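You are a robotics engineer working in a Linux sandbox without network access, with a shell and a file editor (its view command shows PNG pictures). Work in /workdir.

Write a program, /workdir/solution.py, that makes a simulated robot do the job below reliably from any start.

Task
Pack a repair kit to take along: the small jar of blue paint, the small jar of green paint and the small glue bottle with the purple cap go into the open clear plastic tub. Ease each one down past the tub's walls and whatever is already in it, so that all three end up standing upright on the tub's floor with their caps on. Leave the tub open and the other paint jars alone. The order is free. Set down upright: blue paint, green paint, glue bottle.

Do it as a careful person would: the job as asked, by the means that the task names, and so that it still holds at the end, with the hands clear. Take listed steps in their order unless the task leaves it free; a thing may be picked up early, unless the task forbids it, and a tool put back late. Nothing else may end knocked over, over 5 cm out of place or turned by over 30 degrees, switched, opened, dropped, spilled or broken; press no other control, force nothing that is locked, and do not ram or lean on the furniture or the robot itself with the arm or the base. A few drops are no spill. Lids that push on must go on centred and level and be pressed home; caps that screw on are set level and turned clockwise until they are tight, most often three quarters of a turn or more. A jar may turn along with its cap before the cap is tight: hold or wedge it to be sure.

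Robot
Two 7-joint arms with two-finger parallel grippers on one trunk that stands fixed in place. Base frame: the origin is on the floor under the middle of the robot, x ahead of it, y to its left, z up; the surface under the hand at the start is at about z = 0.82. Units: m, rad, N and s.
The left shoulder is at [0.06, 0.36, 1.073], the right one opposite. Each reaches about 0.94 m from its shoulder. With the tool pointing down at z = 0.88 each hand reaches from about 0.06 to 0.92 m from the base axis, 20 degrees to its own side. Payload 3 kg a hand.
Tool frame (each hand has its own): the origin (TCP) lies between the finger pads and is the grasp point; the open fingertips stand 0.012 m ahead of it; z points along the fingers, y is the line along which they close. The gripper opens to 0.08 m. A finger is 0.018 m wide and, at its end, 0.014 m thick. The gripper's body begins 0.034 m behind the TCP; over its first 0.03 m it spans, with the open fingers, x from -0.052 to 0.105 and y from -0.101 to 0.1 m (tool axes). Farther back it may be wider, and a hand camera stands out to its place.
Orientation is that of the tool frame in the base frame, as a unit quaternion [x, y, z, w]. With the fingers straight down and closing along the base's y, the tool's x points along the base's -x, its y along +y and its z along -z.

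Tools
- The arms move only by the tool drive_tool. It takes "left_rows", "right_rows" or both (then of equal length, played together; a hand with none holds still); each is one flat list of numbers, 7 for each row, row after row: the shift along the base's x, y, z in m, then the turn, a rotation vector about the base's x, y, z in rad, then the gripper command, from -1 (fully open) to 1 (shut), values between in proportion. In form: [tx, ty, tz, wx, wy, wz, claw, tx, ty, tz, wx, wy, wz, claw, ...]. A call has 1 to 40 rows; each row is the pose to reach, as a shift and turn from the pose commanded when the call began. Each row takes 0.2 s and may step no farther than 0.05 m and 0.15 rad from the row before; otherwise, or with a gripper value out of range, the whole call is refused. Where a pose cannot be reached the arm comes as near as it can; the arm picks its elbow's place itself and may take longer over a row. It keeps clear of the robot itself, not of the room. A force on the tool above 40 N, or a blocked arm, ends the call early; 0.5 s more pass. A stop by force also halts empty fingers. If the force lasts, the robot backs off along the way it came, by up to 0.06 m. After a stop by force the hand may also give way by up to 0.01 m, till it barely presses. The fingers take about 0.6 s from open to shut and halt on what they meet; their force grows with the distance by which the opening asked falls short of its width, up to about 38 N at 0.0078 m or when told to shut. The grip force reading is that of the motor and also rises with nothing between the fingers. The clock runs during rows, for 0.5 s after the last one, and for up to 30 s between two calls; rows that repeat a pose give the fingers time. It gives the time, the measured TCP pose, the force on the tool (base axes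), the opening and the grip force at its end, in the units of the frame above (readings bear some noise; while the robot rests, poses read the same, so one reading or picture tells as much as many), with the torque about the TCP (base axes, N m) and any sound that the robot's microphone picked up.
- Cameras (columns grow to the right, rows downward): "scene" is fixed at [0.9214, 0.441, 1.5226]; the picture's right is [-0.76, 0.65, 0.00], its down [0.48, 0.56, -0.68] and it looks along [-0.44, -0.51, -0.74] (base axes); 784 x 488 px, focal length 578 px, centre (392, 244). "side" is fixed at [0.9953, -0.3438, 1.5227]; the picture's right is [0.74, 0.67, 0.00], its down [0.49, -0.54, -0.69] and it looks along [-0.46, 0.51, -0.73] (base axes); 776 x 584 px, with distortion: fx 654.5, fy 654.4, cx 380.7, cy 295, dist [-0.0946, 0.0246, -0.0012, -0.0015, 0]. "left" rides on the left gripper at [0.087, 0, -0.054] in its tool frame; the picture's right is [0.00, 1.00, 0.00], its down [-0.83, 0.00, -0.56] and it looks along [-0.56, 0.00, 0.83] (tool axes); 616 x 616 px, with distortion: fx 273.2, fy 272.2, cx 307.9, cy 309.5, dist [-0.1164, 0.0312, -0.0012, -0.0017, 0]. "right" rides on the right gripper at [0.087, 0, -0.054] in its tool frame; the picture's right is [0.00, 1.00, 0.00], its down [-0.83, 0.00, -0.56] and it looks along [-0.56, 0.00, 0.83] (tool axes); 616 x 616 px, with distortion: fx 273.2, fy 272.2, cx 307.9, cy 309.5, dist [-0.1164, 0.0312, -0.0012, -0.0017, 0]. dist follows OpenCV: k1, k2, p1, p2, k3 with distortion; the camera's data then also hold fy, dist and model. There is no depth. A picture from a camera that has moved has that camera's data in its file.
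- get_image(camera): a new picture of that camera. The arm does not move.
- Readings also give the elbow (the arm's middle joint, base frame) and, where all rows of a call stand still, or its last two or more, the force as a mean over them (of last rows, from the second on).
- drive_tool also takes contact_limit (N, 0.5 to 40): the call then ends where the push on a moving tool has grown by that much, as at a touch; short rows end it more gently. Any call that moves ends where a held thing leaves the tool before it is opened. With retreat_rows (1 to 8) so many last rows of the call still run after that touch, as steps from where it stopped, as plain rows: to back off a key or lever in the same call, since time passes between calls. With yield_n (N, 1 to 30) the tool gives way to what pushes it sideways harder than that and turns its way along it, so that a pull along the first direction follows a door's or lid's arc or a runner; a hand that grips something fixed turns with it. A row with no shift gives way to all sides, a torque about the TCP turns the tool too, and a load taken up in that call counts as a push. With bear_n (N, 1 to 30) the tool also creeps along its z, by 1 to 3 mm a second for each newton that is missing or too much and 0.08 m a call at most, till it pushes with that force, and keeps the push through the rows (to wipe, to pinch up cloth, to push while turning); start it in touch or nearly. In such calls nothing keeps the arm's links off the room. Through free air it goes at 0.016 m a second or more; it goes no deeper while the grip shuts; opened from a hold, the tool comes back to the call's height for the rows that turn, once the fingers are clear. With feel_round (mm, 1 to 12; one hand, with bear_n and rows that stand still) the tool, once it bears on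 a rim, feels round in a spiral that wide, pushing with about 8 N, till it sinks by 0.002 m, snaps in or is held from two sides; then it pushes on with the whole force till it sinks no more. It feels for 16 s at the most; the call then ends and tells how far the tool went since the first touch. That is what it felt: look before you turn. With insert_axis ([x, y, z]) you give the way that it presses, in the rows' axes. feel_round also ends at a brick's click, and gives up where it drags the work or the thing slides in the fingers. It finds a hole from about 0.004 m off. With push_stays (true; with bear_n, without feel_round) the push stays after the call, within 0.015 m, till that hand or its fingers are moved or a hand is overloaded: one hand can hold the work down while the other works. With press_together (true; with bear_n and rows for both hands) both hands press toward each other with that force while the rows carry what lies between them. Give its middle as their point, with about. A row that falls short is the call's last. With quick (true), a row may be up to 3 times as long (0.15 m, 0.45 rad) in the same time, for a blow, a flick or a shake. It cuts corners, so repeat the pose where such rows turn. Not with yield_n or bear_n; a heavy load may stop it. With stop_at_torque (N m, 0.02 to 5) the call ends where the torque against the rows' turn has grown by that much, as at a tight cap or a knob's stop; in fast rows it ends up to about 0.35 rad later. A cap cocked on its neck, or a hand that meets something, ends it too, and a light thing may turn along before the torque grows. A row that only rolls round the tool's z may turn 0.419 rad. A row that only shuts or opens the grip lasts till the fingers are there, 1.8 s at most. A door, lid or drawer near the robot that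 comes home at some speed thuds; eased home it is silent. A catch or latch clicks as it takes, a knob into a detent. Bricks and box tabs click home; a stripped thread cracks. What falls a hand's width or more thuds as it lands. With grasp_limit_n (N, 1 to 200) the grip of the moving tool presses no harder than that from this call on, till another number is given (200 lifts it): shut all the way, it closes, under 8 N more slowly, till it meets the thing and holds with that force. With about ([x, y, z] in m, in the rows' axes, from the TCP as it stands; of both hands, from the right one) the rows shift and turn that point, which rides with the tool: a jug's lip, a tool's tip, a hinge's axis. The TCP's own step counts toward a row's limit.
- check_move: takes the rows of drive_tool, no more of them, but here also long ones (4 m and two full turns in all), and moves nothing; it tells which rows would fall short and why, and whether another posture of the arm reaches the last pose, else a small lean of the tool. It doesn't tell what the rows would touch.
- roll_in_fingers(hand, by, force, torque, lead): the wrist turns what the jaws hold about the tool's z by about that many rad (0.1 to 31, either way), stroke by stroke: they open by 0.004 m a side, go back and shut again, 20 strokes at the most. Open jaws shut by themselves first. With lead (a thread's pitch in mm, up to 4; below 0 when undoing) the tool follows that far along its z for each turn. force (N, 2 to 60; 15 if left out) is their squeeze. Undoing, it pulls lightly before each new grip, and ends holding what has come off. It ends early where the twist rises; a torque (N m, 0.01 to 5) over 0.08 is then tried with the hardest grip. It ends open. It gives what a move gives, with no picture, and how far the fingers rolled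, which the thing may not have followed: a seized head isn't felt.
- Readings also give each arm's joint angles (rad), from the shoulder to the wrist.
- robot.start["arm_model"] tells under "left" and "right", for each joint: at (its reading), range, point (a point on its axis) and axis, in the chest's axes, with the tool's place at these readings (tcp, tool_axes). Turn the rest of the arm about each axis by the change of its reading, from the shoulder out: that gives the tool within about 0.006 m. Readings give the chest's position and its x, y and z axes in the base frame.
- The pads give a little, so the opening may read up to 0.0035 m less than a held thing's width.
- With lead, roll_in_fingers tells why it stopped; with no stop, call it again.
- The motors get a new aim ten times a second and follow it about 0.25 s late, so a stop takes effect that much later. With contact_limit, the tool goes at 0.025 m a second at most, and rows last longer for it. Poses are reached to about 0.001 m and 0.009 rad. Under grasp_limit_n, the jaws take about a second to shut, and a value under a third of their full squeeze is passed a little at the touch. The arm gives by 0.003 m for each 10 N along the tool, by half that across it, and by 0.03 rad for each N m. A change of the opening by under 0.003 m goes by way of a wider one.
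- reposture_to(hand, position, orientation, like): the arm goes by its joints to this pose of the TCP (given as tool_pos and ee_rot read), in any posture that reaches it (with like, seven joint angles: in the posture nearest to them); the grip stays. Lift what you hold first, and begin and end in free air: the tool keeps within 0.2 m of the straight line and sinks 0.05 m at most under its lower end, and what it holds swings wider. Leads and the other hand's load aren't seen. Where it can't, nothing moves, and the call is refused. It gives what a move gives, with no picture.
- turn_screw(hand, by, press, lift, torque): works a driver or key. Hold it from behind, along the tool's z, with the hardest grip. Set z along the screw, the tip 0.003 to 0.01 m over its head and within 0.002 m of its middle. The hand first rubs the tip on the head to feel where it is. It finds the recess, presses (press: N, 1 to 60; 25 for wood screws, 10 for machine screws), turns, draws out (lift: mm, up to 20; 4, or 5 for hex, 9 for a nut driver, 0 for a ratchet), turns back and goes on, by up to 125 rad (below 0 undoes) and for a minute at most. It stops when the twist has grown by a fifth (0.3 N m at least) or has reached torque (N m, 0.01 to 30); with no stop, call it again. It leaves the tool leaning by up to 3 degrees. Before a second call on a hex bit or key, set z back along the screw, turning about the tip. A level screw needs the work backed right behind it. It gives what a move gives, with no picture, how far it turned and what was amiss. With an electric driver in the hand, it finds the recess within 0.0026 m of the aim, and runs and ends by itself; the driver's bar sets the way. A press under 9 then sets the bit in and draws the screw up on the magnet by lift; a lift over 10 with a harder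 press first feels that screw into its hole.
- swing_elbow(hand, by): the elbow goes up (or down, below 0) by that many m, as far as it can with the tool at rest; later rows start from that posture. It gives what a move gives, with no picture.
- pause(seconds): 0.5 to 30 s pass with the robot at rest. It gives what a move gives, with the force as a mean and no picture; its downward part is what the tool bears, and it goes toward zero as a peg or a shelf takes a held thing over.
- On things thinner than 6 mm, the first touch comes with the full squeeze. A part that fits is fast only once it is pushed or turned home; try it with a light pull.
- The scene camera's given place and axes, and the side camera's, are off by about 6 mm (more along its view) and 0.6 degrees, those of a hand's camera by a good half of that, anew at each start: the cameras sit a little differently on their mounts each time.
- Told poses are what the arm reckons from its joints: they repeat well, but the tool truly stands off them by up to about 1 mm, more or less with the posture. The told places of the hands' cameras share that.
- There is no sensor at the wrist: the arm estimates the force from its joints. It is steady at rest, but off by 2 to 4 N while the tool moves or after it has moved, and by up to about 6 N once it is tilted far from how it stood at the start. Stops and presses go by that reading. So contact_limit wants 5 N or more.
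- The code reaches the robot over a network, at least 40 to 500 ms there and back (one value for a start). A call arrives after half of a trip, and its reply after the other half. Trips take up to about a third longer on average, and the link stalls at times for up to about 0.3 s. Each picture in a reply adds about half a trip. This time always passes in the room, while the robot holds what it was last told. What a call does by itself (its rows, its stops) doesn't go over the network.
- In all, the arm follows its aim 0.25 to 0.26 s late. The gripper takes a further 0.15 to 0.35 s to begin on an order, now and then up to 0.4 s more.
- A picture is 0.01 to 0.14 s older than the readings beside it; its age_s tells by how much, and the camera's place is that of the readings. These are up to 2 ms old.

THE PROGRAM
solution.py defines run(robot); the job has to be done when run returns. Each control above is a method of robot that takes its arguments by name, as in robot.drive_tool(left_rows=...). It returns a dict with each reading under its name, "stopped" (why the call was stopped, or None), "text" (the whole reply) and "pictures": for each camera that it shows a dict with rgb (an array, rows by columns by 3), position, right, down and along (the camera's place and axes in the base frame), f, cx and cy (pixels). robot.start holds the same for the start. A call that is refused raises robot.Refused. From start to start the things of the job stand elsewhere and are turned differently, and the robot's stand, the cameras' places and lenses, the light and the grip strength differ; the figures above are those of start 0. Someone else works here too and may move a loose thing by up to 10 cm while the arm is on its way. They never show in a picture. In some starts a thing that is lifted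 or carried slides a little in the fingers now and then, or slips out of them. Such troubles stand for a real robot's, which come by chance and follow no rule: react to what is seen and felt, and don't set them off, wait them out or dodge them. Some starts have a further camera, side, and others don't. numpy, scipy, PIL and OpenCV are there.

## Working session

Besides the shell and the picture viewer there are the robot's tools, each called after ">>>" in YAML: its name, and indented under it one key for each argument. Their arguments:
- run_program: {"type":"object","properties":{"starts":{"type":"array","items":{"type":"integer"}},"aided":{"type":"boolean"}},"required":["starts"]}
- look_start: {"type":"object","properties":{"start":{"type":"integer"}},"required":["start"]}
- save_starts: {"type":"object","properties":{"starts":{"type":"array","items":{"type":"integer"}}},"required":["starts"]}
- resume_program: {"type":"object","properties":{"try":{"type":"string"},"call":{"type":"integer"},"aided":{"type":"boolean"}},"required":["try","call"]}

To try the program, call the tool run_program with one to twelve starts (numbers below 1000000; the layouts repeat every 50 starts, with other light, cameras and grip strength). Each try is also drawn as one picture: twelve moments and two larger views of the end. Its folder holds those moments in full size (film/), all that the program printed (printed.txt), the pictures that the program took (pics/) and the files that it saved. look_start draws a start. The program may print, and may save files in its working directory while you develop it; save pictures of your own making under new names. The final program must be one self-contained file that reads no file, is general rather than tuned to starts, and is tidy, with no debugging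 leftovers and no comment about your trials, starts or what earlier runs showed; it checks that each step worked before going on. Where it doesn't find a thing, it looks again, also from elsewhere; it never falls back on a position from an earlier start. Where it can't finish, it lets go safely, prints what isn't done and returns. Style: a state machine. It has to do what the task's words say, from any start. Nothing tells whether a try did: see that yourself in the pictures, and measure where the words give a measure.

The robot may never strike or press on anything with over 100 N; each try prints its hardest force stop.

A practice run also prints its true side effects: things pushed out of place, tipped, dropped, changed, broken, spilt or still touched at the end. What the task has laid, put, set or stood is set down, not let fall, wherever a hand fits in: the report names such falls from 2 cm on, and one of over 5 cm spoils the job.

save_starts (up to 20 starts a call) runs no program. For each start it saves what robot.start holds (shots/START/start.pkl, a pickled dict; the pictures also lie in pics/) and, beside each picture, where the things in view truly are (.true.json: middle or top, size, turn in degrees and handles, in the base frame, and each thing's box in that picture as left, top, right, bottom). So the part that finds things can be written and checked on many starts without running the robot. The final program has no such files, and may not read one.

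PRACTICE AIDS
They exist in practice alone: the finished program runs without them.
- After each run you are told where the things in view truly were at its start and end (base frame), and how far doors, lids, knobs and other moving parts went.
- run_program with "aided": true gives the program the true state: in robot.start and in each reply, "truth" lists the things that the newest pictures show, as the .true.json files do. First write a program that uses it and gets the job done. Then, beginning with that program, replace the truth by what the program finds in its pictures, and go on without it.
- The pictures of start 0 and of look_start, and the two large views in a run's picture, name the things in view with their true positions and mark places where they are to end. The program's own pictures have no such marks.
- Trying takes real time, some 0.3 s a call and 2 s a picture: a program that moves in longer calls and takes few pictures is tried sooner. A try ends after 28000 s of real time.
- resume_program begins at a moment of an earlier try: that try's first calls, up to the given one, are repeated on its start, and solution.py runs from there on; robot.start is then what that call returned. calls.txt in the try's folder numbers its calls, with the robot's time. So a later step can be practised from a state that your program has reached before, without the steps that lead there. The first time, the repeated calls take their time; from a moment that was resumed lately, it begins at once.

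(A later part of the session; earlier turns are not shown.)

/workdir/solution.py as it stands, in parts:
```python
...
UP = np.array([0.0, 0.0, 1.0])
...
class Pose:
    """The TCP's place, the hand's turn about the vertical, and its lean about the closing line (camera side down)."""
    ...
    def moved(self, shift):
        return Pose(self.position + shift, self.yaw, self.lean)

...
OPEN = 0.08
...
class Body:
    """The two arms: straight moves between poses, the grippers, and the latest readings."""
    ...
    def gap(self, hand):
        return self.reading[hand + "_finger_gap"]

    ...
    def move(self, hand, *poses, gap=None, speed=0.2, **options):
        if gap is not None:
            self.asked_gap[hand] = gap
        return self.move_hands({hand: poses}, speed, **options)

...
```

View /workdir/v/a.png

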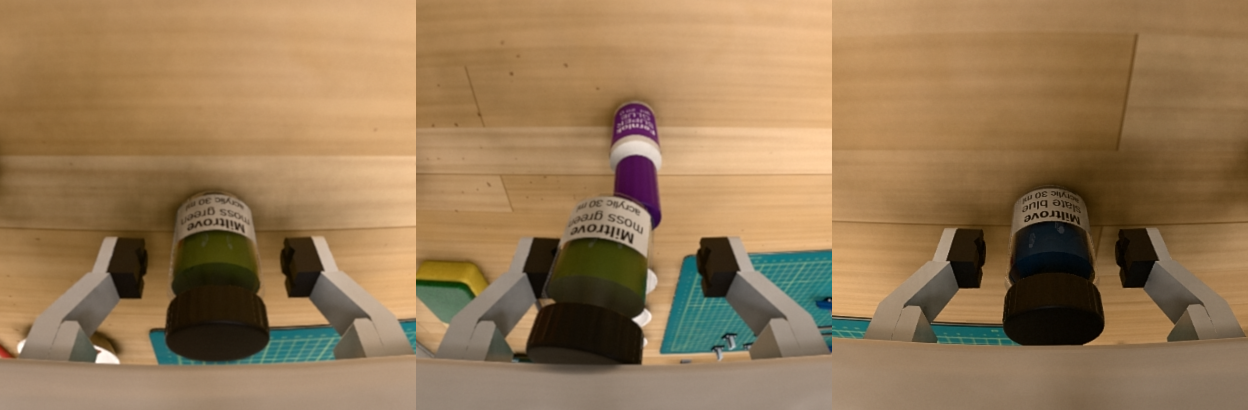

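```bash
cd /workdir && ls -la . src runs && cat src/a_head.py src/b_camera.py
```

```text
.:
total 104
drwxr-xr-x  8 agent agent  4096 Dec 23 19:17 .
drwxr-xr-x 22 root  root   4096 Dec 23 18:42 ..
-rw-r--r--  1 agent agent  4834 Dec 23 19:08 aided.py
-rw-r--r--  1 agent agent  3360 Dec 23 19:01 cal004.pkl
-rw-r--r--  1 agent agent   798 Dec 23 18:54 dev.py
-rw-r--r--  1 agent agent  1896 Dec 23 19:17 exp1.py
-rw-r--r--  1 agent agent   124 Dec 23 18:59 lib.py
-rw-r--r--  1 agent agent   562 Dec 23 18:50 mont.py
drwxr-xr-x  2 agent agent  4096 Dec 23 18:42 pics
drwxr-xr-x 25 agent agent  4096 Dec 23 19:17 runs
drwxr-xr-x 32 agent agent  4096 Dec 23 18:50 shots
-rw-r--r--  1 agent agent 24471 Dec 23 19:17 solution.py
drwxr-xr-x  2 agent agent  4096 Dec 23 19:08 src
drwxr-xr-x  3 agent agent  4096 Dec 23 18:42 start0
-rw-r--r--  1 agent agent   630 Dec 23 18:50 summ.py
-rw-r--r--  1 agent agent  1046 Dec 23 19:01 t2.py
-rw-r--r--  1 agent agent   941 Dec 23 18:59 t_cal.py
-rw-r--r--  1 agent agent  1199 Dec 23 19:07 t_plan.py
drwxr-xr-x  2 agent agent  4096 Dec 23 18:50 v

runs:
total 100
drwxr-xr-x 25 agent agent 4096 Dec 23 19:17 .
drwxr-xr-x  8 agent agent 4096 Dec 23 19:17 ..
drwxr-xr-x  4 agent agent 4096 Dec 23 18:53 003_start0
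drwxr-xr-x  4 agent agent 4096 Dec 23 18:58 004_start0
drwxr-xr-x  4 agent agent 4096 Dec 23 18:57 004_start1
drwxr-xr-x  4 agent agent 4096 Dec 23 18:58 004_start12
drwxr-xr-x  4 agent agent 4096 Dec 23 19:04 005_start1
drwxr-xr-x  4 agent agent 4096 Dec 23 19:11 006_start0
drwxr-xr-x  4 agent agent 4096 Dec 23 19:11 006_start6
drwxr-xr-x  4 agent agent 4096 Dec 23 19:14 007_start1
drwxr-xr-x  4 agent agent 4096 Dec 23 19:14 007_start10
drwxr-xr-x  4 agent agent 4096 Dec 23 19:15 007_start11
drwxr-xr-x  4 agent agent 4096 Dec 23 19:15 007_start12
drwxr-xr-x  4 agent agent 4096 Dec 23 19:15 007_start13
drwxr-xr-x  4 agent agent 4096 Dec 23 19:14 007_start2
drwxr-xr-x  4 agent agent 4096 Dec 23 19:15 007_start3
drwxr-xr-x  4 agent agent 4096 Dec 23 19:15 007_start4
drwxr-xr-x  4 agent agent 4096 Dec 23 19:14 007_start5
drwxr-xr-x  4 agent agent 4096 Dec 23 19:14 007_start7
drwxr-xr-x  4 agent agent 4096 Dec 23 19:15 007_start8
drwxr-xr-x  4 agent agent 4096 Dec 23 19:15 007_start9
drwxr-xr-x  4 agent agent 4096 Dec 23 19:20 008_start10
drwxr-xr-x  4 agent agent 4096 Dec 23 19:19 008_start5
drwxr-xr-x  4 agent agent 4096 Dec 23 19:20 008_start8
drwxr-xr-x  4 agent agent 4096 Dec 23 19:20 008_start9

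src:
total 36
drwxr-xr-x 2 agent agent 4096 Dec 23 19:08 .
drwxr-xr-x 8 agent agent 4096 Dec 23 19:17 ..
-rw-r--r-- 1 agent agent 2433 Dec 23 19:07 a_head.py
-rw-r--r-- 1 agent agent 7953 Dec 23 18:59 b_camera.py
-rw-r--r-- 1 agent agent 8747 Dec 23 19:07 d_plan.py
-rw-r--r-- 1 agent agent 3442 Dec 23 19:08 e_body.py
"""Pack the blue paint, the green paint and the glue bottle upright into the clear tub."""
import itertools
from dataclasses import dataclass

import cv2
import numpy as np
from scipy.optimize import least_squares
from scipy.spatial.transform import Rotation

BENCH_Z = 0.82
UP = np.array([0.0, 0.0, 1.0])
HANDS = ("left", "right")
SIDE = {"left": 1.0, "right": -1.0}

RIM_Z = BENCH_Z + 0.061
FLOOR_Z = BENCH_Z + 0.004
RIM_OUTER = (0.0805, 0.0447, 0.024)     # half length, half width, corner radius
RIM_INNER = (0.075, 0.0392, 0.018)
FLAT_FLOOR = (0.067, 0.031, 0.012)
WALL_TAPER = 0.07
SLOTS = (-0.042, 0.0, 0.042)            # places along the tub's length


@dataclass(frozen=True)
class Shape:
    """A round thing with a cap; heights count from its foot."""
    radius: float
    shoulder: float
    cap_radius: float
    cap_from: float
    height: float
    grip_at: float


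JAR = Shape(radius=0.017, shoulder=0.035, cap_radius=0.016, cap_from=0.042, height=0.053, grip_at=0.049)
BOTTLE = Shape(radius=0.0135, shoulder=0.049, cap_radius=0.010, cap_from=0.056, height=0.088, grip_at=0.067)
SHAPES = {"blue paint": JAR, "green paint": JAR, "glue bottle": BOTTLE, "other paint": JAR}
KIT = ("blue paint", "green paint", "glue bottle")


@dataclass
class Thing:
    name: str
    foot: np.ndarray
    axis: np.ndarray

    @property
    def shape(self):
        return SHAPES[self.name]

    @property
    def upright(self):
        return self.axis[2] > 0.97

    def at(self, height):
        return self.foot + height * self.axis


@dataclass
class Tub:
    centre: np.ndarray
    yaw: float

    def to_local(self, points):
        c, s = np.cos(self.yaw), np.sin(self.yaw)
        return (np.asarray(points)[..., :2] - self.centre) @ np.array([[c, -s], [s, c]])

    def to_base(self, local, z):
        c, s = np.cos(self.yaw), np.sin(self.yaw)
        flat = self.centre + np.asarray(local, float) @ np.array([[c, s], [-s, c]])
        return np.concatenate([flat, np.full_like(flat[..., :1], z)], axis=-1)

    def outside(self, points, outline):
        """Signed level distance from one of the tub's rounded outlines."""
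        over = np.abs(self.to_local(points)) - (np.array(outline[:2]) - outline[2])
        return np.linalg.norm(np.maximum(over, 0), axis=-1) + np.minimum(over.max(axis=-1), 0) - outline[2]

    def holds(self, thing):
        return self.outside(thing.at(thing.shape.height / 2), RIM_INNER) < 0


# ---------------------------------------------------------------- cameras

class View:
    """One picture with its camera model; `mount` corrects the told camera pose in the camera's own axes."""

    def __init__(self, picture, mount=None, blind=None):
        self.picture = picture
        self.rgb = np.ascontiguousarray(picture["rgb"]).astype(np.float32)
        self.focal = np.array([picture["f"], picture.get("fy", picture["f"])])
        self.centre = np.array([picture["cx"], picture["cy"]])
        self.dist = np.array(picture.get("dist", np.zeros(5)), float)
        self.free = np.ones(self.rgb.shape[:2], np.float32) if blind is None else 1.0 - blind.astype(np.float32)
        self.set_mount(np.zeros(6) if mount is None else mount)

    def set_mount(self, mount):
        told = np.stack([self.picture[k] for k in ("right", "down", "along")], axis=1)
        self.origin = np.asarray(self.picture["position"]) + told @ mount[:3]
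        self.axes = told @ Rotation.from_rotvec(mount[3:]).as_matrix()

    def project(self, points):
        """Pixels of points in the base frame; those far outside the field of view land off the picture."""
        local = (np.asarray(points) - self.origin) @ self.axes
        depth = np.maximum(local[..., 2], 1e-4)
        x, y = local[..., 0] / depth, local[..., 1] / depth
        k1, k2, p1, p2, k3 = self.dist
        r2 = np.minimum(x * x + y * y, 4.0)
        gain = 1 + r2 * (k1 + r2 * (k2 + r2 * k3))
        x, y = np.clip(x, -4, 4), np.clip(y, -4, 4)
        bent = np.stack([x * gain + 2 * p1 * x * y + p2 * (r2 + 2 * x * x),
                         y * gain + p1 * (r2 + 2 * y * y) + 2 * p2 * x * y], axis=-1)
        return np.where(local[..., 2:] > 1e-3, self.centre + self.focal * bent, -1e3)

    def rays(self, pixels):
        matrix = np.array([[self.focal[0], 0, self.centre[0]], [0, self.focal[1], self.centre[1]], [0, 0, 1]])
        flat = cv2.undistortPointsIter(np.asarray(pixels, float).reshape(-1, 1, 2), matrix, self.dist, None, None,
                                       (cv2.TERM_CRITERIA_COUNT, 20, 0))[:, 0]
        return np.c_[flat, np.ones(len(flat))] @ self.axes.T

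    def on_level(self, pixels, z):
        """Where the rays through these pixels meet the level plane at height z."""
        rays = self.rays(pixels)
        return self.origin + rays * ((z - self.origin[2]) / np.minimum(rays[:, 2:], -1e-3))

    def sample(self, image, points):
        """Values of `image` at the points (an array of rows by columns by 3), and how much each is in view."""
        pixels = self.project(points).astype(np.float32)
        values = cv2.remap(image, pixels, None, cv2.INTER_LINEAR, borderMode=cv2.BORDER_REPLICATE)
        return values, cv2.remap(self.free, pixels, None, cv2.INTER_LINEAR, borderValue=0)


def level_grid(x_range, y_range, z, step):
    x, y = np.meshgrid(np.arange(*x_range, step), np.arange(*y_range, step), indexing="ij")
    return np.stack([x, y, np.full_like(x, z)], axis=-1)


def blur(image, sigma):
    return cv2.GaussianBlur(image, (0, 0), sigma)


def chroma(rgb):
    """Red over green and blue over green, as logarithms."""
    log = np.log(rgb + 6.0)
    return np.stack([log[..., 0] - log[..., 1], log[..., 2] - log[..., 1]], axis=-1)


def hand_mask(shape, gap):
    """The part of a hand camera's picture that the gripper's own body and fingers may cover."""
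    mask = np.zeros(shape[:2], np.uint8)
    mask[490:] = 1
    inner = 2600 * gap / 2 - 22
    for side in (-1, 1):
        outline = np.array([[inner, 365], [inner + 100, 365], [inner + 240, 495], [inner + 20, 495], [inner, 470]])
        cv2.fillPoly(mask, [np.int32(outline * [side, 1] + [shape[1] / 2, 0])], 1)
    return mask


def wood_colour(view):
    """The bench's chroma and brightness in this picture: the commonest warm colour on the bench's front strip."""
    values, seen = view.sample(view.rgb, level_grid((0.55, 0.95), (-0.5, 0.5), BENCH_Z, 0.004))
    values = values[seen > 0.99]
    tint = chroma(values)
    warm = (tint[:, 0] - tint[:, 1] > 0.3) & (values[:, 1] > 50)
    if warm.sum() < 50:
        return np.array([0.25, -0.42]), 150.0
    return np.median(tint[warm], axis=0), float(np.median(values[warm, 1]))


def bench_texture(view, grid):
    """The wood grain on the grid, and where bare wood is seen."""
    tint, light = wood_colour(view)
    values, seen = view.sample(view.rgb, grid)
    smooth = blur(values, 1.5)
    bare = (np.linalg.norm(chroma(smooth) - tint, axis=-1) < 0.11) & (smooth[..., 1] > 0.55 * light) & (seen > 0.99)
    bare &= np.linalg.norm(grid - view.origin, axis=-1) < 1.9 * (view.origin[2] - BENCH_Z)
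    grey = np.log(values.sum(axis=-1) + 10)
    return np.clip(blur(grey, 1.0) - blur(grey, 5.0), -0.06, 0.06), bare


def match_patches(first, second, reach, half=20):
    """Patches of bare wood found in both textures: cell in the first, cell in the second, 2x2 weight."""
    (grain_a, bare_a), (grain_b, bare_b) = first, second
    usable = cv2.erode((bare_a & bare_b).astype(np.uint8), np.ones((2 * half + 7,) * 2, np.uint8), borderValue=0)
    edge = half + reach
    for i in range(edge, usable.shape[0] - edge - 1, 14):
        for j in range(edge, usable.shape[1] - edge - 1, 14):
            if not usable[i, j]:
                continue
            score = cv2.matchTemplate(grain_b[i - edge:i + edge + 1, j - edge:j + edge + 1],
                                      grain_a[i - half:i + half + 1, j - half:j + half + 1], cv2.TM_CCOEFF_NORMED)
            a, b = np.unravel_index(score.argmax(), score.shape)
            if score[a, b] < 0.6 or min(a, b) == 0 or max(a, b) == 2 * reach:
                continue
            s = score[a - 1:a + 2, b - 1:b + 2].astype(float)
            mixed = (s[2, 2] + s[0, 0] - s[2, 0] - s[0, 2]) / 4
            curve = -np.array([[s[2, 1] + s[0, 1] - 2 * s[1, 1], mixed], [mixed, s[1, 2] + s[1, 0] - 2 * s[1, 1]]])
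            size, turn = np.linalg.eigh(curve)
            if size[0] < 1e-4:
                continue
            shift = np.array([a, b]) - reach + np.linalg.solve(curve, [s[2, 1] - s[0, 1], s[1, 2] - s[1, 0]]) / 2
            weight = np.where(size > 0.015, np.sqrt(np.minimum(size, 0.15) / 0.15), 0.0)
            yield np.array([i, j], float), np.array([i, j]) + shift, weight[:, None] * turn.T


def calibrate_mount(views):
    """The mount correction under which the bench's grain lies at the same place in all views of one hand."""
    step = 0.001
    middle = np.mean([view.origin for view in views], axis=0)
    grid = level_grid((0.45, 1.0), (middle[1] - 0.35, middle[1] + 0.35), BENCH_Z, step)
    spread = np.array([0.003] * 3 + [0.006] * 3)
    mount, count, error = np.zeros(6), 0, np.inf
    for reach in (14, 6, 4):
        textures = [bench_texture(view, grid) for view in views]
        links = []
        for a, b in itertools.combinations(range(len(views)), 2):
            found = list(match_patches(textures[a], textures[b], reach))
            if found:
                cells_a, cells_b, weights = map(np.array, zip(*found))
                pixels = [views[k].project(grid[0, 0] + step * np.c_[cells, np.zeros(len(cells))])
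                          for k, cells in ((a, cells_a), (b, cells_b))]
                links.append((a, b, *pixels, weights))
        if not links:
            break

        def misfit(scaled):
            for view in views:
                view.set_mount(scaled * spread)
            gaps = [np.einsum("nij,nj->ni", w, (views[a].on_level(pa, BENCH_Z) - views[b].on_level(pb, BENCH_Z))[:, :2])
                    for a, b, pa, pb, w in links]
            return np.r_[np.concatenate(gaps).ravel() / (reach * 1e-4), scaled]

        fit = least_squares(misfit, mount / spread, loss="soft_l1")
        mount = fit.x * spread
        gaps = np.abs(misfit(fit.x)[:-6]) * reach * 1e-4
        count, error = len(gaps) // 2, float(np.median(gaps[gaps > 0]))
    return mount, count, error
```

```bash
cd /workdir && cat src/d_plan.py src/e_body.py aided.py dev.py lib.py mont.py summ.py
```

```text
# ---------------------------------------------------------------- hand geometry and planning

PAD_AHEAD = 0.0035
WRIST_REACH = 0.707
LEANS = np.radians([0, 10, -10, 18, -18, 25, -25])
YAWS = np.radians(np.arange(0, 360, 10))


@dataclass(frozen=True)
class Pose:
    """The TCP's place, the hand's turn about the vertical, and its lean about the closing line (camera side down)."""
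    position: np.ndarray
    yaw: float
    lean: float

    def moved(self, shift):
        return Pose(self.position + shift, self.yaw, self.lean)

    def at_height(self, z):
        return self.moved((z - self.position[2]) * UP)


def tool_axes(yaw, lean):
    """Columns: the tool's x, y and z in the base frame. Takes arrays too."""
    yaw, lean = np.broadcast_arrays(yaw, lean)
    ahead = np.stack([np.cos(yaw), np.sin(yaw), 0 * yaw], axis=-1)
    c, s = np.cos(lean)[..., None], np.sin(lean)[..., None]
    return np.stack([-c * ahead - s * UP, np.cross(UP, ahead), s * ahead - c * UP], axis=-1)


def hand_points(gap):
    """Points on the outside of the fingers, the body, its box and the camera, in the tool frame."""
    points = []
    for z in (0.012, 0.004, -0.005, -0.008, -0.011, -0.014, -0.018, -0.023, -0.03):
        thick = np.interp(-z, [0.005, 0.023], [0.0145, 0.0264])
        points += [(x, side * (gap / 2 + thick), z) for x in (-0.0095, 0, 0.0095) for side in (-1, 1)]
    points += [(x, side * gap / 2, 0.012) for x in (-0.009, 0.009) for side in (-1, 1)]
    for x, z in ((0.019, -0.034), (0.025, -0.045), (0.033, -0.09)):
        points += [(side * x, y, z) for y in np.linspace(-0.102, 0.102, 27) for side in (-1, 1)]
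    for x, z in ((-0.053, -0.045), (-0.035, -0.045), (0.07, -0.056), (0.09, -0.047), (0.106, -0.062)):
        points += [(x, y, z) for y in np.linspace(-0.017, 0.017, 5)]
    return np.array(points)


def corner_distance(a, b):
    return np.hypot(np.maximum(a, 0), np.maximum(b, 0)) + np.minimum(np.maximum(a, b), 0)


def room_at(points, tub, things):
    """How far each point is from the bench, the tub's walls and the things, when it comes down from above."""
    z = points[..., 2]
    room = z - BENCH_Z
    if tub is not None:
        inward = -tub.outside(points, RIM_INNER) - WALL_TAPER * np.maximum(RIM_Z - z, 0)
        room = np.minimum(room, corner_distance(np.maximum(inward, tub.outside(points, RIM_OUTER)), z - RIM_Z))
    for thing in things:
        shape = thing.shape
        if thing.upright:
            parts = [(0.0, shape.radius, shape.shoulder + 0.004), (0.0, shape.cap_radius, shape.height)]
        else:
            parts = [(h, shape.radius + 0.002, shape.radius) for h in np.linspace(0.008, shape.height - 0.008, 5)]
        for along, radius, top in parts:
            middle = thing.at(along)
            level = np.linalg.norm(points[..., :2] - middle[:2], axis=-1) - radius
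            room = np.minimum(room, corner_distance(level, z - middle[2] - top))
    return room


def room_to_stand(foot, shape, tub, things):
    """The gap that a thing standing at `foot` keeps to the tub's walls and to the other things."""
    turn = np.linspace(0, 2 * np.pi, 24, endpoint=False)
    ring = foot + shape.radius * np.stack([np.cos(turn), np.sin(turn), 0 * turn], axis=-1)
    room = room_at(ring + 0.03 * UP, tub, things).min()
    if tub is not None and tub.outside(foot, RIM_INNER) < 0:
        room = min(room, 0.002 - tub.outside(ring, FLAT_FLOOR).max())
    return room


class Reach:
    """What one arm can reach, from its shoulder's place and its links' lengths."""

    def __init__(self, hand, start):
        chest = np.array(start["chest axes"]).T
        self.shoulder = np.array(start["chest position"]) + chest @ np.array(start["arm_model"][hand]["point"][0])
        self.side = SIDE[hand]

    def bearing(self, position):
        offset = np.asarray(position) - self.shoulder
        return np.arctan2(offset[..., 1], offset[..., 0])

    def wrist_turn(self, position, yaw):
        """The yaw counted from the arm's own direction, within the wrist's travel."""
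        return (yaw - self.bearing(position) + self.side * np.pi / 4 + np.pi) % (2 * np.pi) - np.pi - self.side * np.pi / 4

    def stretch(self, position, axes):
        """The least distance from the shoulder to the wrist."""
        offset = position - 0.207 * axes[..., 2] - self.shoulder
        along = (offset * axes[..., 2]).sum(axis=-1)
        across = np.sqrt(np.maximum((offset ** 2).sum(axis=-1) - along ** 2, 0))
        return np.hypot(along, across - 0.088)

    def strain(self, position, yaw, lean):
        """A cost of the pose for the arm: infinite out of reach, and growing near the limits."""
        axes = tool_axes(yaw, lean)
        stretch = np.maximum(self.stretch(position, axes), self.stretch(position + 0.1 * UP, axes))
        turn = self.wrist_turn(position, yaw)
        cost = (np.maximum(stretch - 0.68, 0) / 0.02) ** 2 + 0.25 * turn ** 2
        return np.where((stretch < WRIST_REACH) & (np.abs(turn + self.side * np.pi / 4) < np.radians(138)), cost, np.inf)


def tightness(room, least, ample):
    return np.where(room < least, np.inf, 4 * (np.maximum(ample - room, 0) / (ample - least)) ** 2)


def hand_room(grip_point, yaws, leans, gap, tub, things):
    """For each lean and yaw: the TCP that puts the pads' middle on the point, and the room that the hand has there."""
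    axes = tool_axes(yaws[None, :], leans[:, None])
    tcp = grip_point - PAD_AHEAD * axes[..., 2]
    points = tcp[..., None, :] + np.einsum("...ij,nj->...ni", axes, hand_points(gap))
    return tcp, room_at(points, tub, things).min(axis=-1)


def release_gap(shape):
    return 2 * shape.cap_radius + 0.005


def approach_gap(thing, tub):
    return release_gap(thing.shape) + (0.002 if tub is not None and tub.holds(thing) else 0.018)


def best_yaws(reaches, grip_point, gap, tub, things, ample):
    """For each hand and lean, the cheapest pose with the pads on the point: {(hand, lean): (cost, pose)}."""
    yaws = YAWS + (tub.yaw if tub is not None else 0.0)
    tcp, room = hand_room(grip_point, yaws, LEANS, gap, tub, things)
    options = {}
    for hand, reach in reaches.items():
        cost = reach.strain(tcp, yaws[None, :], LEANS[:, None]) + tightness(room, 0.003, ample)
        for i, j in enumerate(cost.argmin(axis=1)):
            if np.isfinite(cost[i, j]):
                options[hand, LEANS[i]] = (cost[i, j], Pose(tcp[i, j], yaws[j], LEANS[i]))
    return options


def pick_options(reaches, thing, tub, others):
    inside = tub is not None and tub.holds(thing)
    return best_yaws(reaches, thing.at(thing.shape.grip_at), approach_gap(thing, tub), tub, others,
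                     0.007 if inside else 0.015)


def place_options(reaches, shape, foot, tub, others):
    if room_to_stand(foot, shape, tub, others) < 0.003:
        return {}
    return best_yaws(reaches, foot + shape.grip_at * UP, release_gap(shape), tub, others,
                     0.007 if foot[2] > BENCH_Z else 0.015)


@dataclass
class Transfer:
    """One pick and one place by one hand; `slot` is the place along the tub, or None for a place on the bench."""
    cost: float
    name: str
    hand: str
    pick: Pose
    place: Pose
    foot: np.ndarray
    slot: float | None


def best_transfer(name, picks, places, foot, slot):
    found = [Transfer(picks[key][0] + places[key][0] + 10 * key[1] ** 2, name, key[0], picks[key][1], places[key][1],
                      foot, slot) for key in picks if key in places]
    return min(found, key=lambda transfer: transfer.cost, default=None)


def plan_packing(reaches, tub, todo, others):
    """The first transfer of the cheapest way to share the free slots among the things still to pack, in their order."""
    handover_cost = 12.0
    best = (np.inf, None, None)
    picks = [pick_options(reaches, thing, tub, others + [t for t in todo if t is not thing]) for thing in todo]
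    for slots in itertools.permutations(SLOTS, len(todo)):
        total, placed, first = 0.0, [], None
        for k, (thing, slot) in enumerate(zip(todo, slots)):
            foot = tub.to_base([slot, 0.0], FLOOR_Z)
            places = place_options(reaches, thing.shape, foot, tub, others + placed + todo[k + 1:])
            direct = best_transfer(thing.name, picks[k], places, foot, slot)
            indirect = handover_cost + min((cost for cost, _ in places.values()), default=1e3)
            if direct is not None and direct.cost > indirect:
                direct = None
            total += indirect if direct is None else direct.cost
            first = first or (direct, places)
            placed.append(Thing(thing.name, foot, UP))
        if total < best[0]:
            best = (total, *first)
    return best[1], picks[0], best[2]


# ---------------------------------------------------------------- motion

OPEN = 0.08
SHUT = 0.0


class Body:
    """The two arms: straight moves between poses, the grippers, and the latest readings."""

    def __init__(self, robot):
        self.robot = robot
        self.reading = robot.start
        self.reach = {hand: Reach(hand, robot.start) for hand in HANDS}
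        self.asked_gap = {hand: OPEN for hand in HANDS}

    def axes(self, hand):
        return Rotation.from_quat(self.reading[hand + "_ee_rot"]).as_matrix()

    def pose(self, hand):
        axes = self.axes(hand)
        yaw = np.arctan2(-axes[0, 1], axes[1, 1])
        lean = np.arctan2(axes[0, 2] * np.cos(yaw) + axes[1, 2] * np.sin(yaw), -axes[2, 2])
        return Pose(np.array(self.reading[hand + "_tool_pos"]), yaw, lean)

    def gap(self, hand):
        return self.reading[hand + "_finger_gap"]

    def state_of(self, hand, pose):
        reach = self.reach[hand]
        return np.r_[pose.position, reach.bearing(pose.position) + reach.wrist_turn(pose.position, pose.yaw), pose.lean]

    def path(self, hand, poses, speed):
        """Place, yaw and lean for each row of a move through the poses; each leg starts and ends softly."""
        states, last = [], self.state_of(hand, self.pose(hand))
        for pose in poses:
            change = self.state_of(hand, pose) - last
            rows = max(np.linalg.norm(change[:3]) / (0.2 * speed), np.linalg.norm(change[3:]) / 0.13)
            weights = np.r_[0.5, np.ones(int(np.ceil(max(rows - 1, 0)))), 0.5]
            states += [last + change * part for part in np.cumsum(weights) / weights.sum()]
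            last = last + change
        return states + [last]

    def rows(self, hand, states):
        start, back = self.pose(hand).position, self.axes(hand).T
        claw = 1 - 2 * self.asked_gap[hand] / OPEN
        return [float(value) for state in states for value in
                (*(state[:3] - start), *Rotation.from_matrix(tool_axes(*state[3:]) @ back).as_rotvec(), claw)]

    def move_hands(self, routes, speed=0.2, **options):
        """Drive each hand through its poses; True if nothing stopped the move and all hands got there."""
        paths = {hand: self.path(hand, poses, speed) for hand, poses in routes.items()}
        length = max(map(len, paths.values()))
        paths = {hand: path + path[-1:] * (length - len(path)) for hand, path in paths.items()}
        for part in np.array_split(np.arange(length), -(-length // 22)):
            rows = {hand + "_rows": self.rows(hand, [path[k] for k in part]) for hand, path in paths.items()}
            self.reading = self.robot.drive_tool(**rows, **options)
            if self.reading["stopped"]:
                return False
        return all(np.linalg.norm(self.pose(hand).position - poses[-1].position) < 0.004 for hand, poses in routes.items())

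    def move(self, hand, *poses, gap=None, speed=0.2, **options):
        if gap is not None:
            self.asked_gap[hand] = gap
        return self.move_hands({hand: poses}, speed, **options)

    def grip(self, hand, *gaps):
        """Take the fingers through the openings, one a row, with the arm at rest."""
        rows = [float(value) for gap in (*gaps, gaps[-1]) for value in (0, 0, 0, 0, 0, 0, 1 - 2 * gap / OPEN)]
        self.asked_gap[hand] = gaps[-1]
        self.reading = self.robot.drive_tool(**{hand + "_rows": rows})
        return self.gap(hand)

import pickle
N={'slate blue paint pot':'blue paint','moss green paint pot':'green paint','super glue bottle':'glue bottle','yellow ochre paint pot':'other paint'}
def run(robot):
    body=Body(robot); shots=[]; W={}; log=open('log.txt','w')
    def say(*a): print(round(body.reading['clock'],1),*a,file=log,flush=True)
    def note(tr):
        for t in tr:
            n=t['name']
            if n in N or n=='storage tub':
                k=N.get(n,'tub'); c=np.array(t['centre'])
                if k in W and k!=held[0] and np.linalg.norm(c-W[k]['centre'])>.0015: say('  MOVED',k,W[k]['centre'],t['centre'],t['yaw'],t['tilt'])
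                W[k]=t
    held=[None]
    note(robot.start['truth'])
    def pic(h,tag):
        r=robot.get_image(camera=h); note(r['truth'])
        shots.append((h,r['pictures'][h],{k:v for k,v in body.reading.items() if k not in('pictures','arm_model','truth','text')},tag,r['truth']))
        if held[0]:
            t=W[held[0]]; rel=(np.array(t['centre'])-body.pose(h).position)
            say('  ',tag,'held',(rel*1000).round(1),t['tilt'],'gap',body.gap(h),body.reading[h+'_grip_force'],'stop',body.reading['stopped'],[l for l in body.reading['text'].split('\n') if 'sound' in l.lower() or 'heard' in l.lower()])
    def things():
        return {k:Thing(k,np.array(t['centre'][:2]+[t['foot_top_z'][0]]),UP) for k,t in W.items() if k!='tub'}
    def tub(): return Tub(np.array(W['tub']['centre'][:2]),np.radians(W['tub']['yaw']))
    try:
      for x,y,z,yaw,lean in((.62,.2,1.08,0,0),(.70,.2,1.02,-60,0),(.74,.2,.98,0,-15),(.70,.22,1.03,60,0),(.64,.2,.97,10,0)):
        ok=body.move_hands({h:[Pose(np.array([x,y*SIDE[h],z]),np.radians(yaw)*SIDE[h],np.radians(lean))] for h in HANDS})
        if not ok: say('survey short')
        for h in HANDS: pic(h,'cal')
      park={h:Pose(np.array([.5,.47*SIDE[h],1.06]),0.,0.) for h in HANDS}
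      body.move_hands({h:[park[h]] for h in HANDS})
      done=[];last=None
      for attempt in range(7):
        T=things(); todo=[T[k] for k in KIT if k not in done]
        if not todo: break
        if any(W[t.name]['tilt']>10 for t in todo): say('LYING');break
        tr,_,_=plan_packing(body.reach,tub(),todo,[t for k,t in T.items() if k in done or k not in KIT])
        if tr is None: say('NO PLAN');break
        h=tr.hand; th=T[tr.name]; sh=th.shape
        say('plan',tr.name,h,tr.slot,np.degrees([tr.pick.yaw,tr.place.yaw,tr.pick.lean]).round())
        if last and last!=h: body.move(last,park[last])
        last=h
        ok=body.move(h,tr.pick.at_height(.99),tr.pick.moved(UP*(sh.height-sh.grip_at+.04)),gap=approach_gap(th,tub()));pic(h,'hover '+tr.name)
        if not ok: say('short hover')
        if np.linalg.norm(things()[tr.name].foot-th.foot)>.003: body.move(h,tr.pick.at_height(.99));continue
        ok=body.move(h,tr.pick,speed=.06);pic(h,'around '+tr.name)
        if np.linalg.norm(things()[tr.name].foot-th.foot)>.003: body.move(h,tr.pick.at_height(.99));continue
        w=2*sh.cap_radius
        body.grip(h,w+.012,w+.005,w,w-.005,0);held[0]=tr.name;pic(h,'gripped '+tr.name)
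        zc=RIM_Z+.02+tr.pick.position[2]-th.foot[2]
        def lost():
            if body.gap(h)<w-.008:
                say('LOST',body.reading['text'].replace('\n','; ')[:200],W[tr.name]); held[0]=None
                body.move(h,body.pose(h).at_height(1.02),gap=OPEN);pic(h,'lost '+tr.name);pic('scene','lost');say(W[tr.name]);return True
        ok=body.move(h,tr.pick.at_height(zc),speed=.1);pic(h,'lifted '+tr.name)
        if lost(): continue
        ok=body.move(h,tr.place.at_height(zc),speed=.15);pic(h,'over '+tr.name)
        if lost(): continue
        place=tr.place
        if np.linalg.norm(tub().to_base([tr.slot,0],FLOOR_Z)-tr.foot)>.002:
            T=things();o=place_options({h:body.reach[h]},sh,tub().to_base([tr.slot,0],FLOOR_Z),tub(),[t for k,t in T.items() if k!=tr.name])
            if (h,tr.pick.lean) not in o: say('NO PLACE');break
            place=o[h,tr.pick.lean][1];body.move(h,place.at_height(zc),speed=.15);pic(h,'over '+tr.name)
        ok=body.move(h,place.moved(UP*.015),speed=.05);pic(h,'inside '+tr.name)
        if lost(): continue
        ok=body.move(h,place.moved(-UP*.002),speed=.012,contact_limit=6);pic(h,'down '+tr.name)
        say('   force',body.reading[h+'_contact_force'],'err',((body.pose(h).position-place.position)*1000).round(1))
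        held[0]=None
        g=body.grip(h,release_gap(sh))
        ok=body.move(h,body.pose(h).moved(UP*.04),speed=.06);ok=body.move(h,body.pose(h).at_height(.99));pic(h,'after '+tr.name)
        say('   gap',g,'placed',(tub().to_local(things()[tr.name].foot)*1000).round(1),W[tr.name]['tilt'],W[tr.name]['foot_top_z'])
        done.append(tr.name)
      if last: body.move(last,park[last])
    finally:
      pickle.dump(shots,open('shots.pkl','wb'))
import numpy as np,cv2,pickle,json,glob,os
from scipy.spatial.transform import Rotation as R
np.set_printoptions(precision=4,suppress=True,linewidth=200)
def proj(p,X):
    X=np.asarray(X,float)-p['position']; x=X@p['right'];y=X@p['down'];z=X@p['along']
    x=x/z;y=y/z
    if 'dist' in p:
        k1,k2,p1,p2,k3=p['dist'];r=x*x+y*y;g=1+k1*r+k2*r*r+k3*r**3
        x,y=x*g+2*p1*x*y+p2*(r+2*x*x),y*g+p1*(r+2*y*y)+2*p2*x*y
    return np.stack([p['cx']+p['f']*x,p['cy']+p.get('fy',p['f'])*y],-1)
def sample(p,X):
    uv=proj(p,X).astype(np.float32)
    return cv2.remap(np.ascontiguousarray(p['rgb'][:,:,::-1]),uv[...,0],uv[...,1],cv2.INTER_CUBIC)
def grid(ims,n):
    ims=list(ims)
    while len(ims)%n: ims.append(ims[0]*0)
    return np.vstack([np.hstack(ims[i:i+n]) for i in range(0,len(ims),n)])
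import glob
from dev import *
for f in sorted(glob.glob('/workdir/src/[a-d]_*.py')): exec(compile(open(f).read(),f,'exec'))
import pickle,sys,numpy as np,cv2
cam=sys.argv[1]; ss=[int(x) for x in sys.argv[3:]]
ims=[]
for s in ss:
    st=pickle.load(open(f'shots/{s}/start.pkl','rb'))
    im=st['pictures'][cam]['rgb'][:,:,::-1].copy()
    im=cv2.resize(im,(640,int(640*im.shape[0]/im.shape[1])))
    cv2.putText(im,str(s),(5,20),0,.7,(0,255,255),2)
    ims.append(im)
h=max(i.shape[0] for i in ims)
ims=[np.pad(i,((0,h-i.shape[0]),(0,0),(0,0))) for i in ims]
while len(ims)%3: ims.append(ims[0]*0)
cv2.imwrite(sys.argv[2],np.vstack([np.hstack(ims[i:i+3]) for i in range(0,len(ims),3)]))
import json,glob,pickle,os,sys
import numpy as np
for s in sorted(int(x) for x in os.listdir('shots')):
    th={}
    for f in glob.glob(f'shots/{s}/pics/*.true.json'):
        for t in json.load(open(f))['things']: th[t['name']]=t
    st=pickle.load(open(f'shots/{s}/start.pkl','rb'))
    print('==',s,list(st['pictures']),st['left_tool_pos'],st['right_tool_pos'],st['chest position'],st['chest axes'][0])
    for n,t in sorted(th.items()):
        if any(k in n for k in ['paint pot','glue bottle','tub','box']) or n=='lid':
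            print('   ',n,t.get('centre',t.get('top')),t.get('size'),t.get('yaw'),t.get('foot_top_z'))
```

```bash
cd /workdir && cat exp1.py; for s in 5 8 9 10; do echo == $s; cat runs/008_start$s/log.txt | cut -c1-220; done; ls runs/008_start10 runs/008_start10/*|head -60
```

```text
N={'slate blue paint pot':'blue paint','moss green paint pot':'green paint','super glue bottle':'glue bottle','yellow ochre paint pot':'other paint'}
def run(robot):
    body=Body(robot); W={}; log=open('log.txt','w')
    def say(*a): print(round(body.reading['clock'],1),*a,file=log,flush=True)
    def note(tr):
        for t in tr:
            if t['name'] in N: W[N[t['name']]]=t
    note(robot.start['truth'])
    for name,h in zip(KIT,('left','right','right')):
        c=np.array(W[name]['centre']); z=.82+(.0275 if 'paint' in name else .064)
        pick=Pose(np.array([c[0],c[1],z]),0.,0.)
        body.move(h,pick.at_height(1.0),gap=.055);body.move(h,pick,speed=.1);note(robot.get_image(camera=h)['truth'])
        c2=np.array(W[name]['centre'])
        if np.linalg.norm(c2-c)>.002:
            say('MOVED',name,c,c2);c=c2;body.move(h,pick.at_height(1.0));pick=Pose(np.array([c[0],c[1],z]),0.,0.);body.move(h,pick.at_height(1.0),pick,speed=.1)
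        body.grip(h,.04,.03,.02,0)
        ref=np.array(W[name]['centre'])-body.pose(h).position;last=0*ref;gap=body.gap(h)
        say(name,'gap',gap,body.reading[h+'_grip_force'])
        steps=[[0,0,.03],[0,0,.06],[0,0,.1]]+[[-.05,y*SIDE[h],.1] for y in(-.05,-.1,-.15,-.2,-.1,0)]+[[0,0,.1],[0,0,.05]]
        for s in steps:
            body.move(h,pick.moved(np.array(s)),speed=.12);note(body.reading['truth'])
            d=np.array(W[name]['centre'])-body.pose(h).position-ref
            if np.linalg.norm(d-last)>.002 or body.reading['stopped']:
                say('   at',s,'slid',(d*1000).round(),'tilt',W[name]['tilt'],'gap',body.gap(h),str(body.reading['stopped'])[:60]);last=d
            if body.gap(h)<.01: break
        else:
            body.move(h,pick.moved(-UP*last[2]),speed=.04)
        body.grip(h,.05);body.move(h,body.pose(h).at_height(1.02))
        if h=='left': body.move(h,Pose(np.array([.5,.45,1.05]),0.,0.))
== 5
7.0 blue paint gap 0.0331 20.9
40.4 green paint gap 0.0331 20.7
42.4    at [0, 0, 0.03] slid [ -1.  -1. -29.] tilt 1 gap 0.031 None
70.2 glue bottle gap 0.0202 21.4
== 8
10.3 blue paint gap 0.0326 35.6
47.6 green paint gap 0.033 36.2
79.8 glue bottle gap 0.0198 35.9
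== 9
8.9 blue paint gap 0.0326 33.4
47.7 green paint gap 0.033 33.1
81.0 glue bottle gap 0.0201 33.6
== 10
7.7 blue paint gap 0.0329 31.0
45.6 green paint gap 0.0329 32.1
79.0 glue bottle gap 0.0329 31.5
80.4    at [0, 0, 0.03] slid [ 2. -1.  1.] tilt 2 gap 0.0329 None
81.8    at [0, 0, 0.06] slid [12. -4. -1.] tilt 0 gap 0.0329 None
83.6    at [0, 0, 0.1] slid [  6.  -2. -57.] tilt 0 gap 0.0329 None
85.3    at [-0.05, 0.05, 0.1] slid [ 57. -52. -56.] tilt 0 gap 0.0329 None
87.3    at [-0.05, 0.1, 0.1] slid [  56. -102.  -56.] tilt 0 gap 0.0329 None
89.1    at [-0.05, 0.15, 0.1] slid [  57. -153.  -57.] tilt 0 gap 0.0329 None
91.1    at [-0.05, 0.2, 0.1] slid [  56. -202.  -56.] tilt 0 gap 0.0329 None
93.3    at [-0.05, 0.1, 0.1] slid [  57. -102.  -57.] tilt 0 gap 0.0329 None
95.6    at [-0.05, -0.0, 0.1] slid [ 57.  -3. -56.] tilt 0 gap 0.0329 None
97.4    at [0, 0, 0.1] slid [  6.  -2. -57.] tilt 0 gap 0.0329 None
99.2    at [0, 0, 0.05] slid [ 6. -3. -6.] tilt 0 gap 0.0329 None
runs/008_start10/calls.txt
runs/008_start10/film.png
runs/008_start10/log.txt
runs/008_start10/printed.txt
runs/008_start10/solution.py

runs/008_start10:
calls.txt
film
film.png
log.txt
pics
printed.txt
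solution.py

runs/008_start10/film:
00_0s.png
01_11s.png
02_16s.png
03_28s.png
04_40s.png
05_52s.png
06_58s.png
07_70s.png
08_82s.png
09_93s.png
10_99s.png
11_105s.png

runs/008_start10/pics:
000_left.json
000_left.png
000_right.json
000_right.png
000_scene.json
000_scene.png
000_side.json
000_side.png
004_left.json
004_left.png
029_right.json
029_right.png
053_right.json
053_right.png
```

View /workdir/start0/pics/000_scene.png

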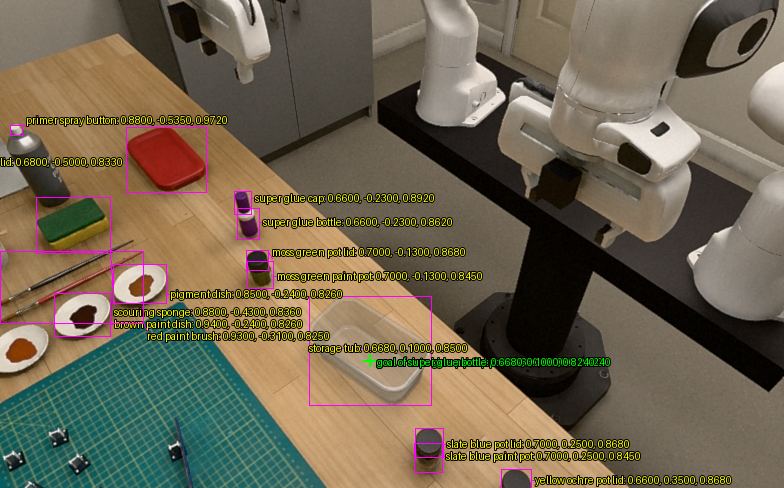

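```bash
cd /workdir && cat runs/007_start5/printed.txt | tail -5; cat > exp2.py <<'EOF'

N={'slate blue paint pot':'blue paint','moss green paint pot':'green paint','super glue bottle':'glue bottle','yellow ochre paint pot':'other paint'}
def run(robot):
    body=Body(robot); W={}; log=open('log.txt','w')
    def say(*a): print(round(body.reading['clock'],1),*a,file=log,flush=True)
    def note(tr):
        for t in tr:
            if t['name'] in N: W[N[t['name']]]=t
    note(robot.start['truth'])
    def grip(h,*gaps,**o):
        rows=[float(v) for g in (*gaps,gaps[-1]) for v in (0,0,0,0,0,0,1-2*g/OPEN)]
        body.asked_gap[h]=gaps[-1]; body.reading=robot.drive_tool(**{h+'_rows':rows},**o); note(body.reading['truth'])
    name,h='green paint','right'
    c=np.array(W[name]['centre'])
    body.move(h,Pose(np.array([c[0],c[1],1.0]),0.,0.),gap=.05);note(robot.get_image(camera=h)['truth'])
    for F in (8,12,16,22,200):
      for k,(yaw,z) in enumerate(((0,.0275),(8,.0275),(17,.026),(26,.029),(-12,.0275))):
        c=np.array(W[name]['centre'])
        pick=Pose(np.array([c[0],c[1],.82+z]),np.radians(yaw),0.)
        body.move(h,pick,speed=.1)
        grip(h,.04,.03,0,0,grasp_limit_n=F)
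        g=body.gap(h);f=body.reading[h+'_grip_force']; c1=np.array(W[name]['centre'])
        body.move(h,pick.moved(UP*.003),pick,speed=.05)
        grip(h,.04,.05)
        c2=np.array(W[name]['centre'])
        say(F,yaw,z,'gap',g,f,'closing moved',((c1-c)*1000).round(1),'opening moved',((c2-c1)*1000).round(1),W[name]['tilt'])
        if np.linalg.norm(c2-c1)>.004:
            robot.get_image(camera=h);return
EOF
cat src/[a-e]_*.py exp2.py > solution.py
```

```text
(no output)
```

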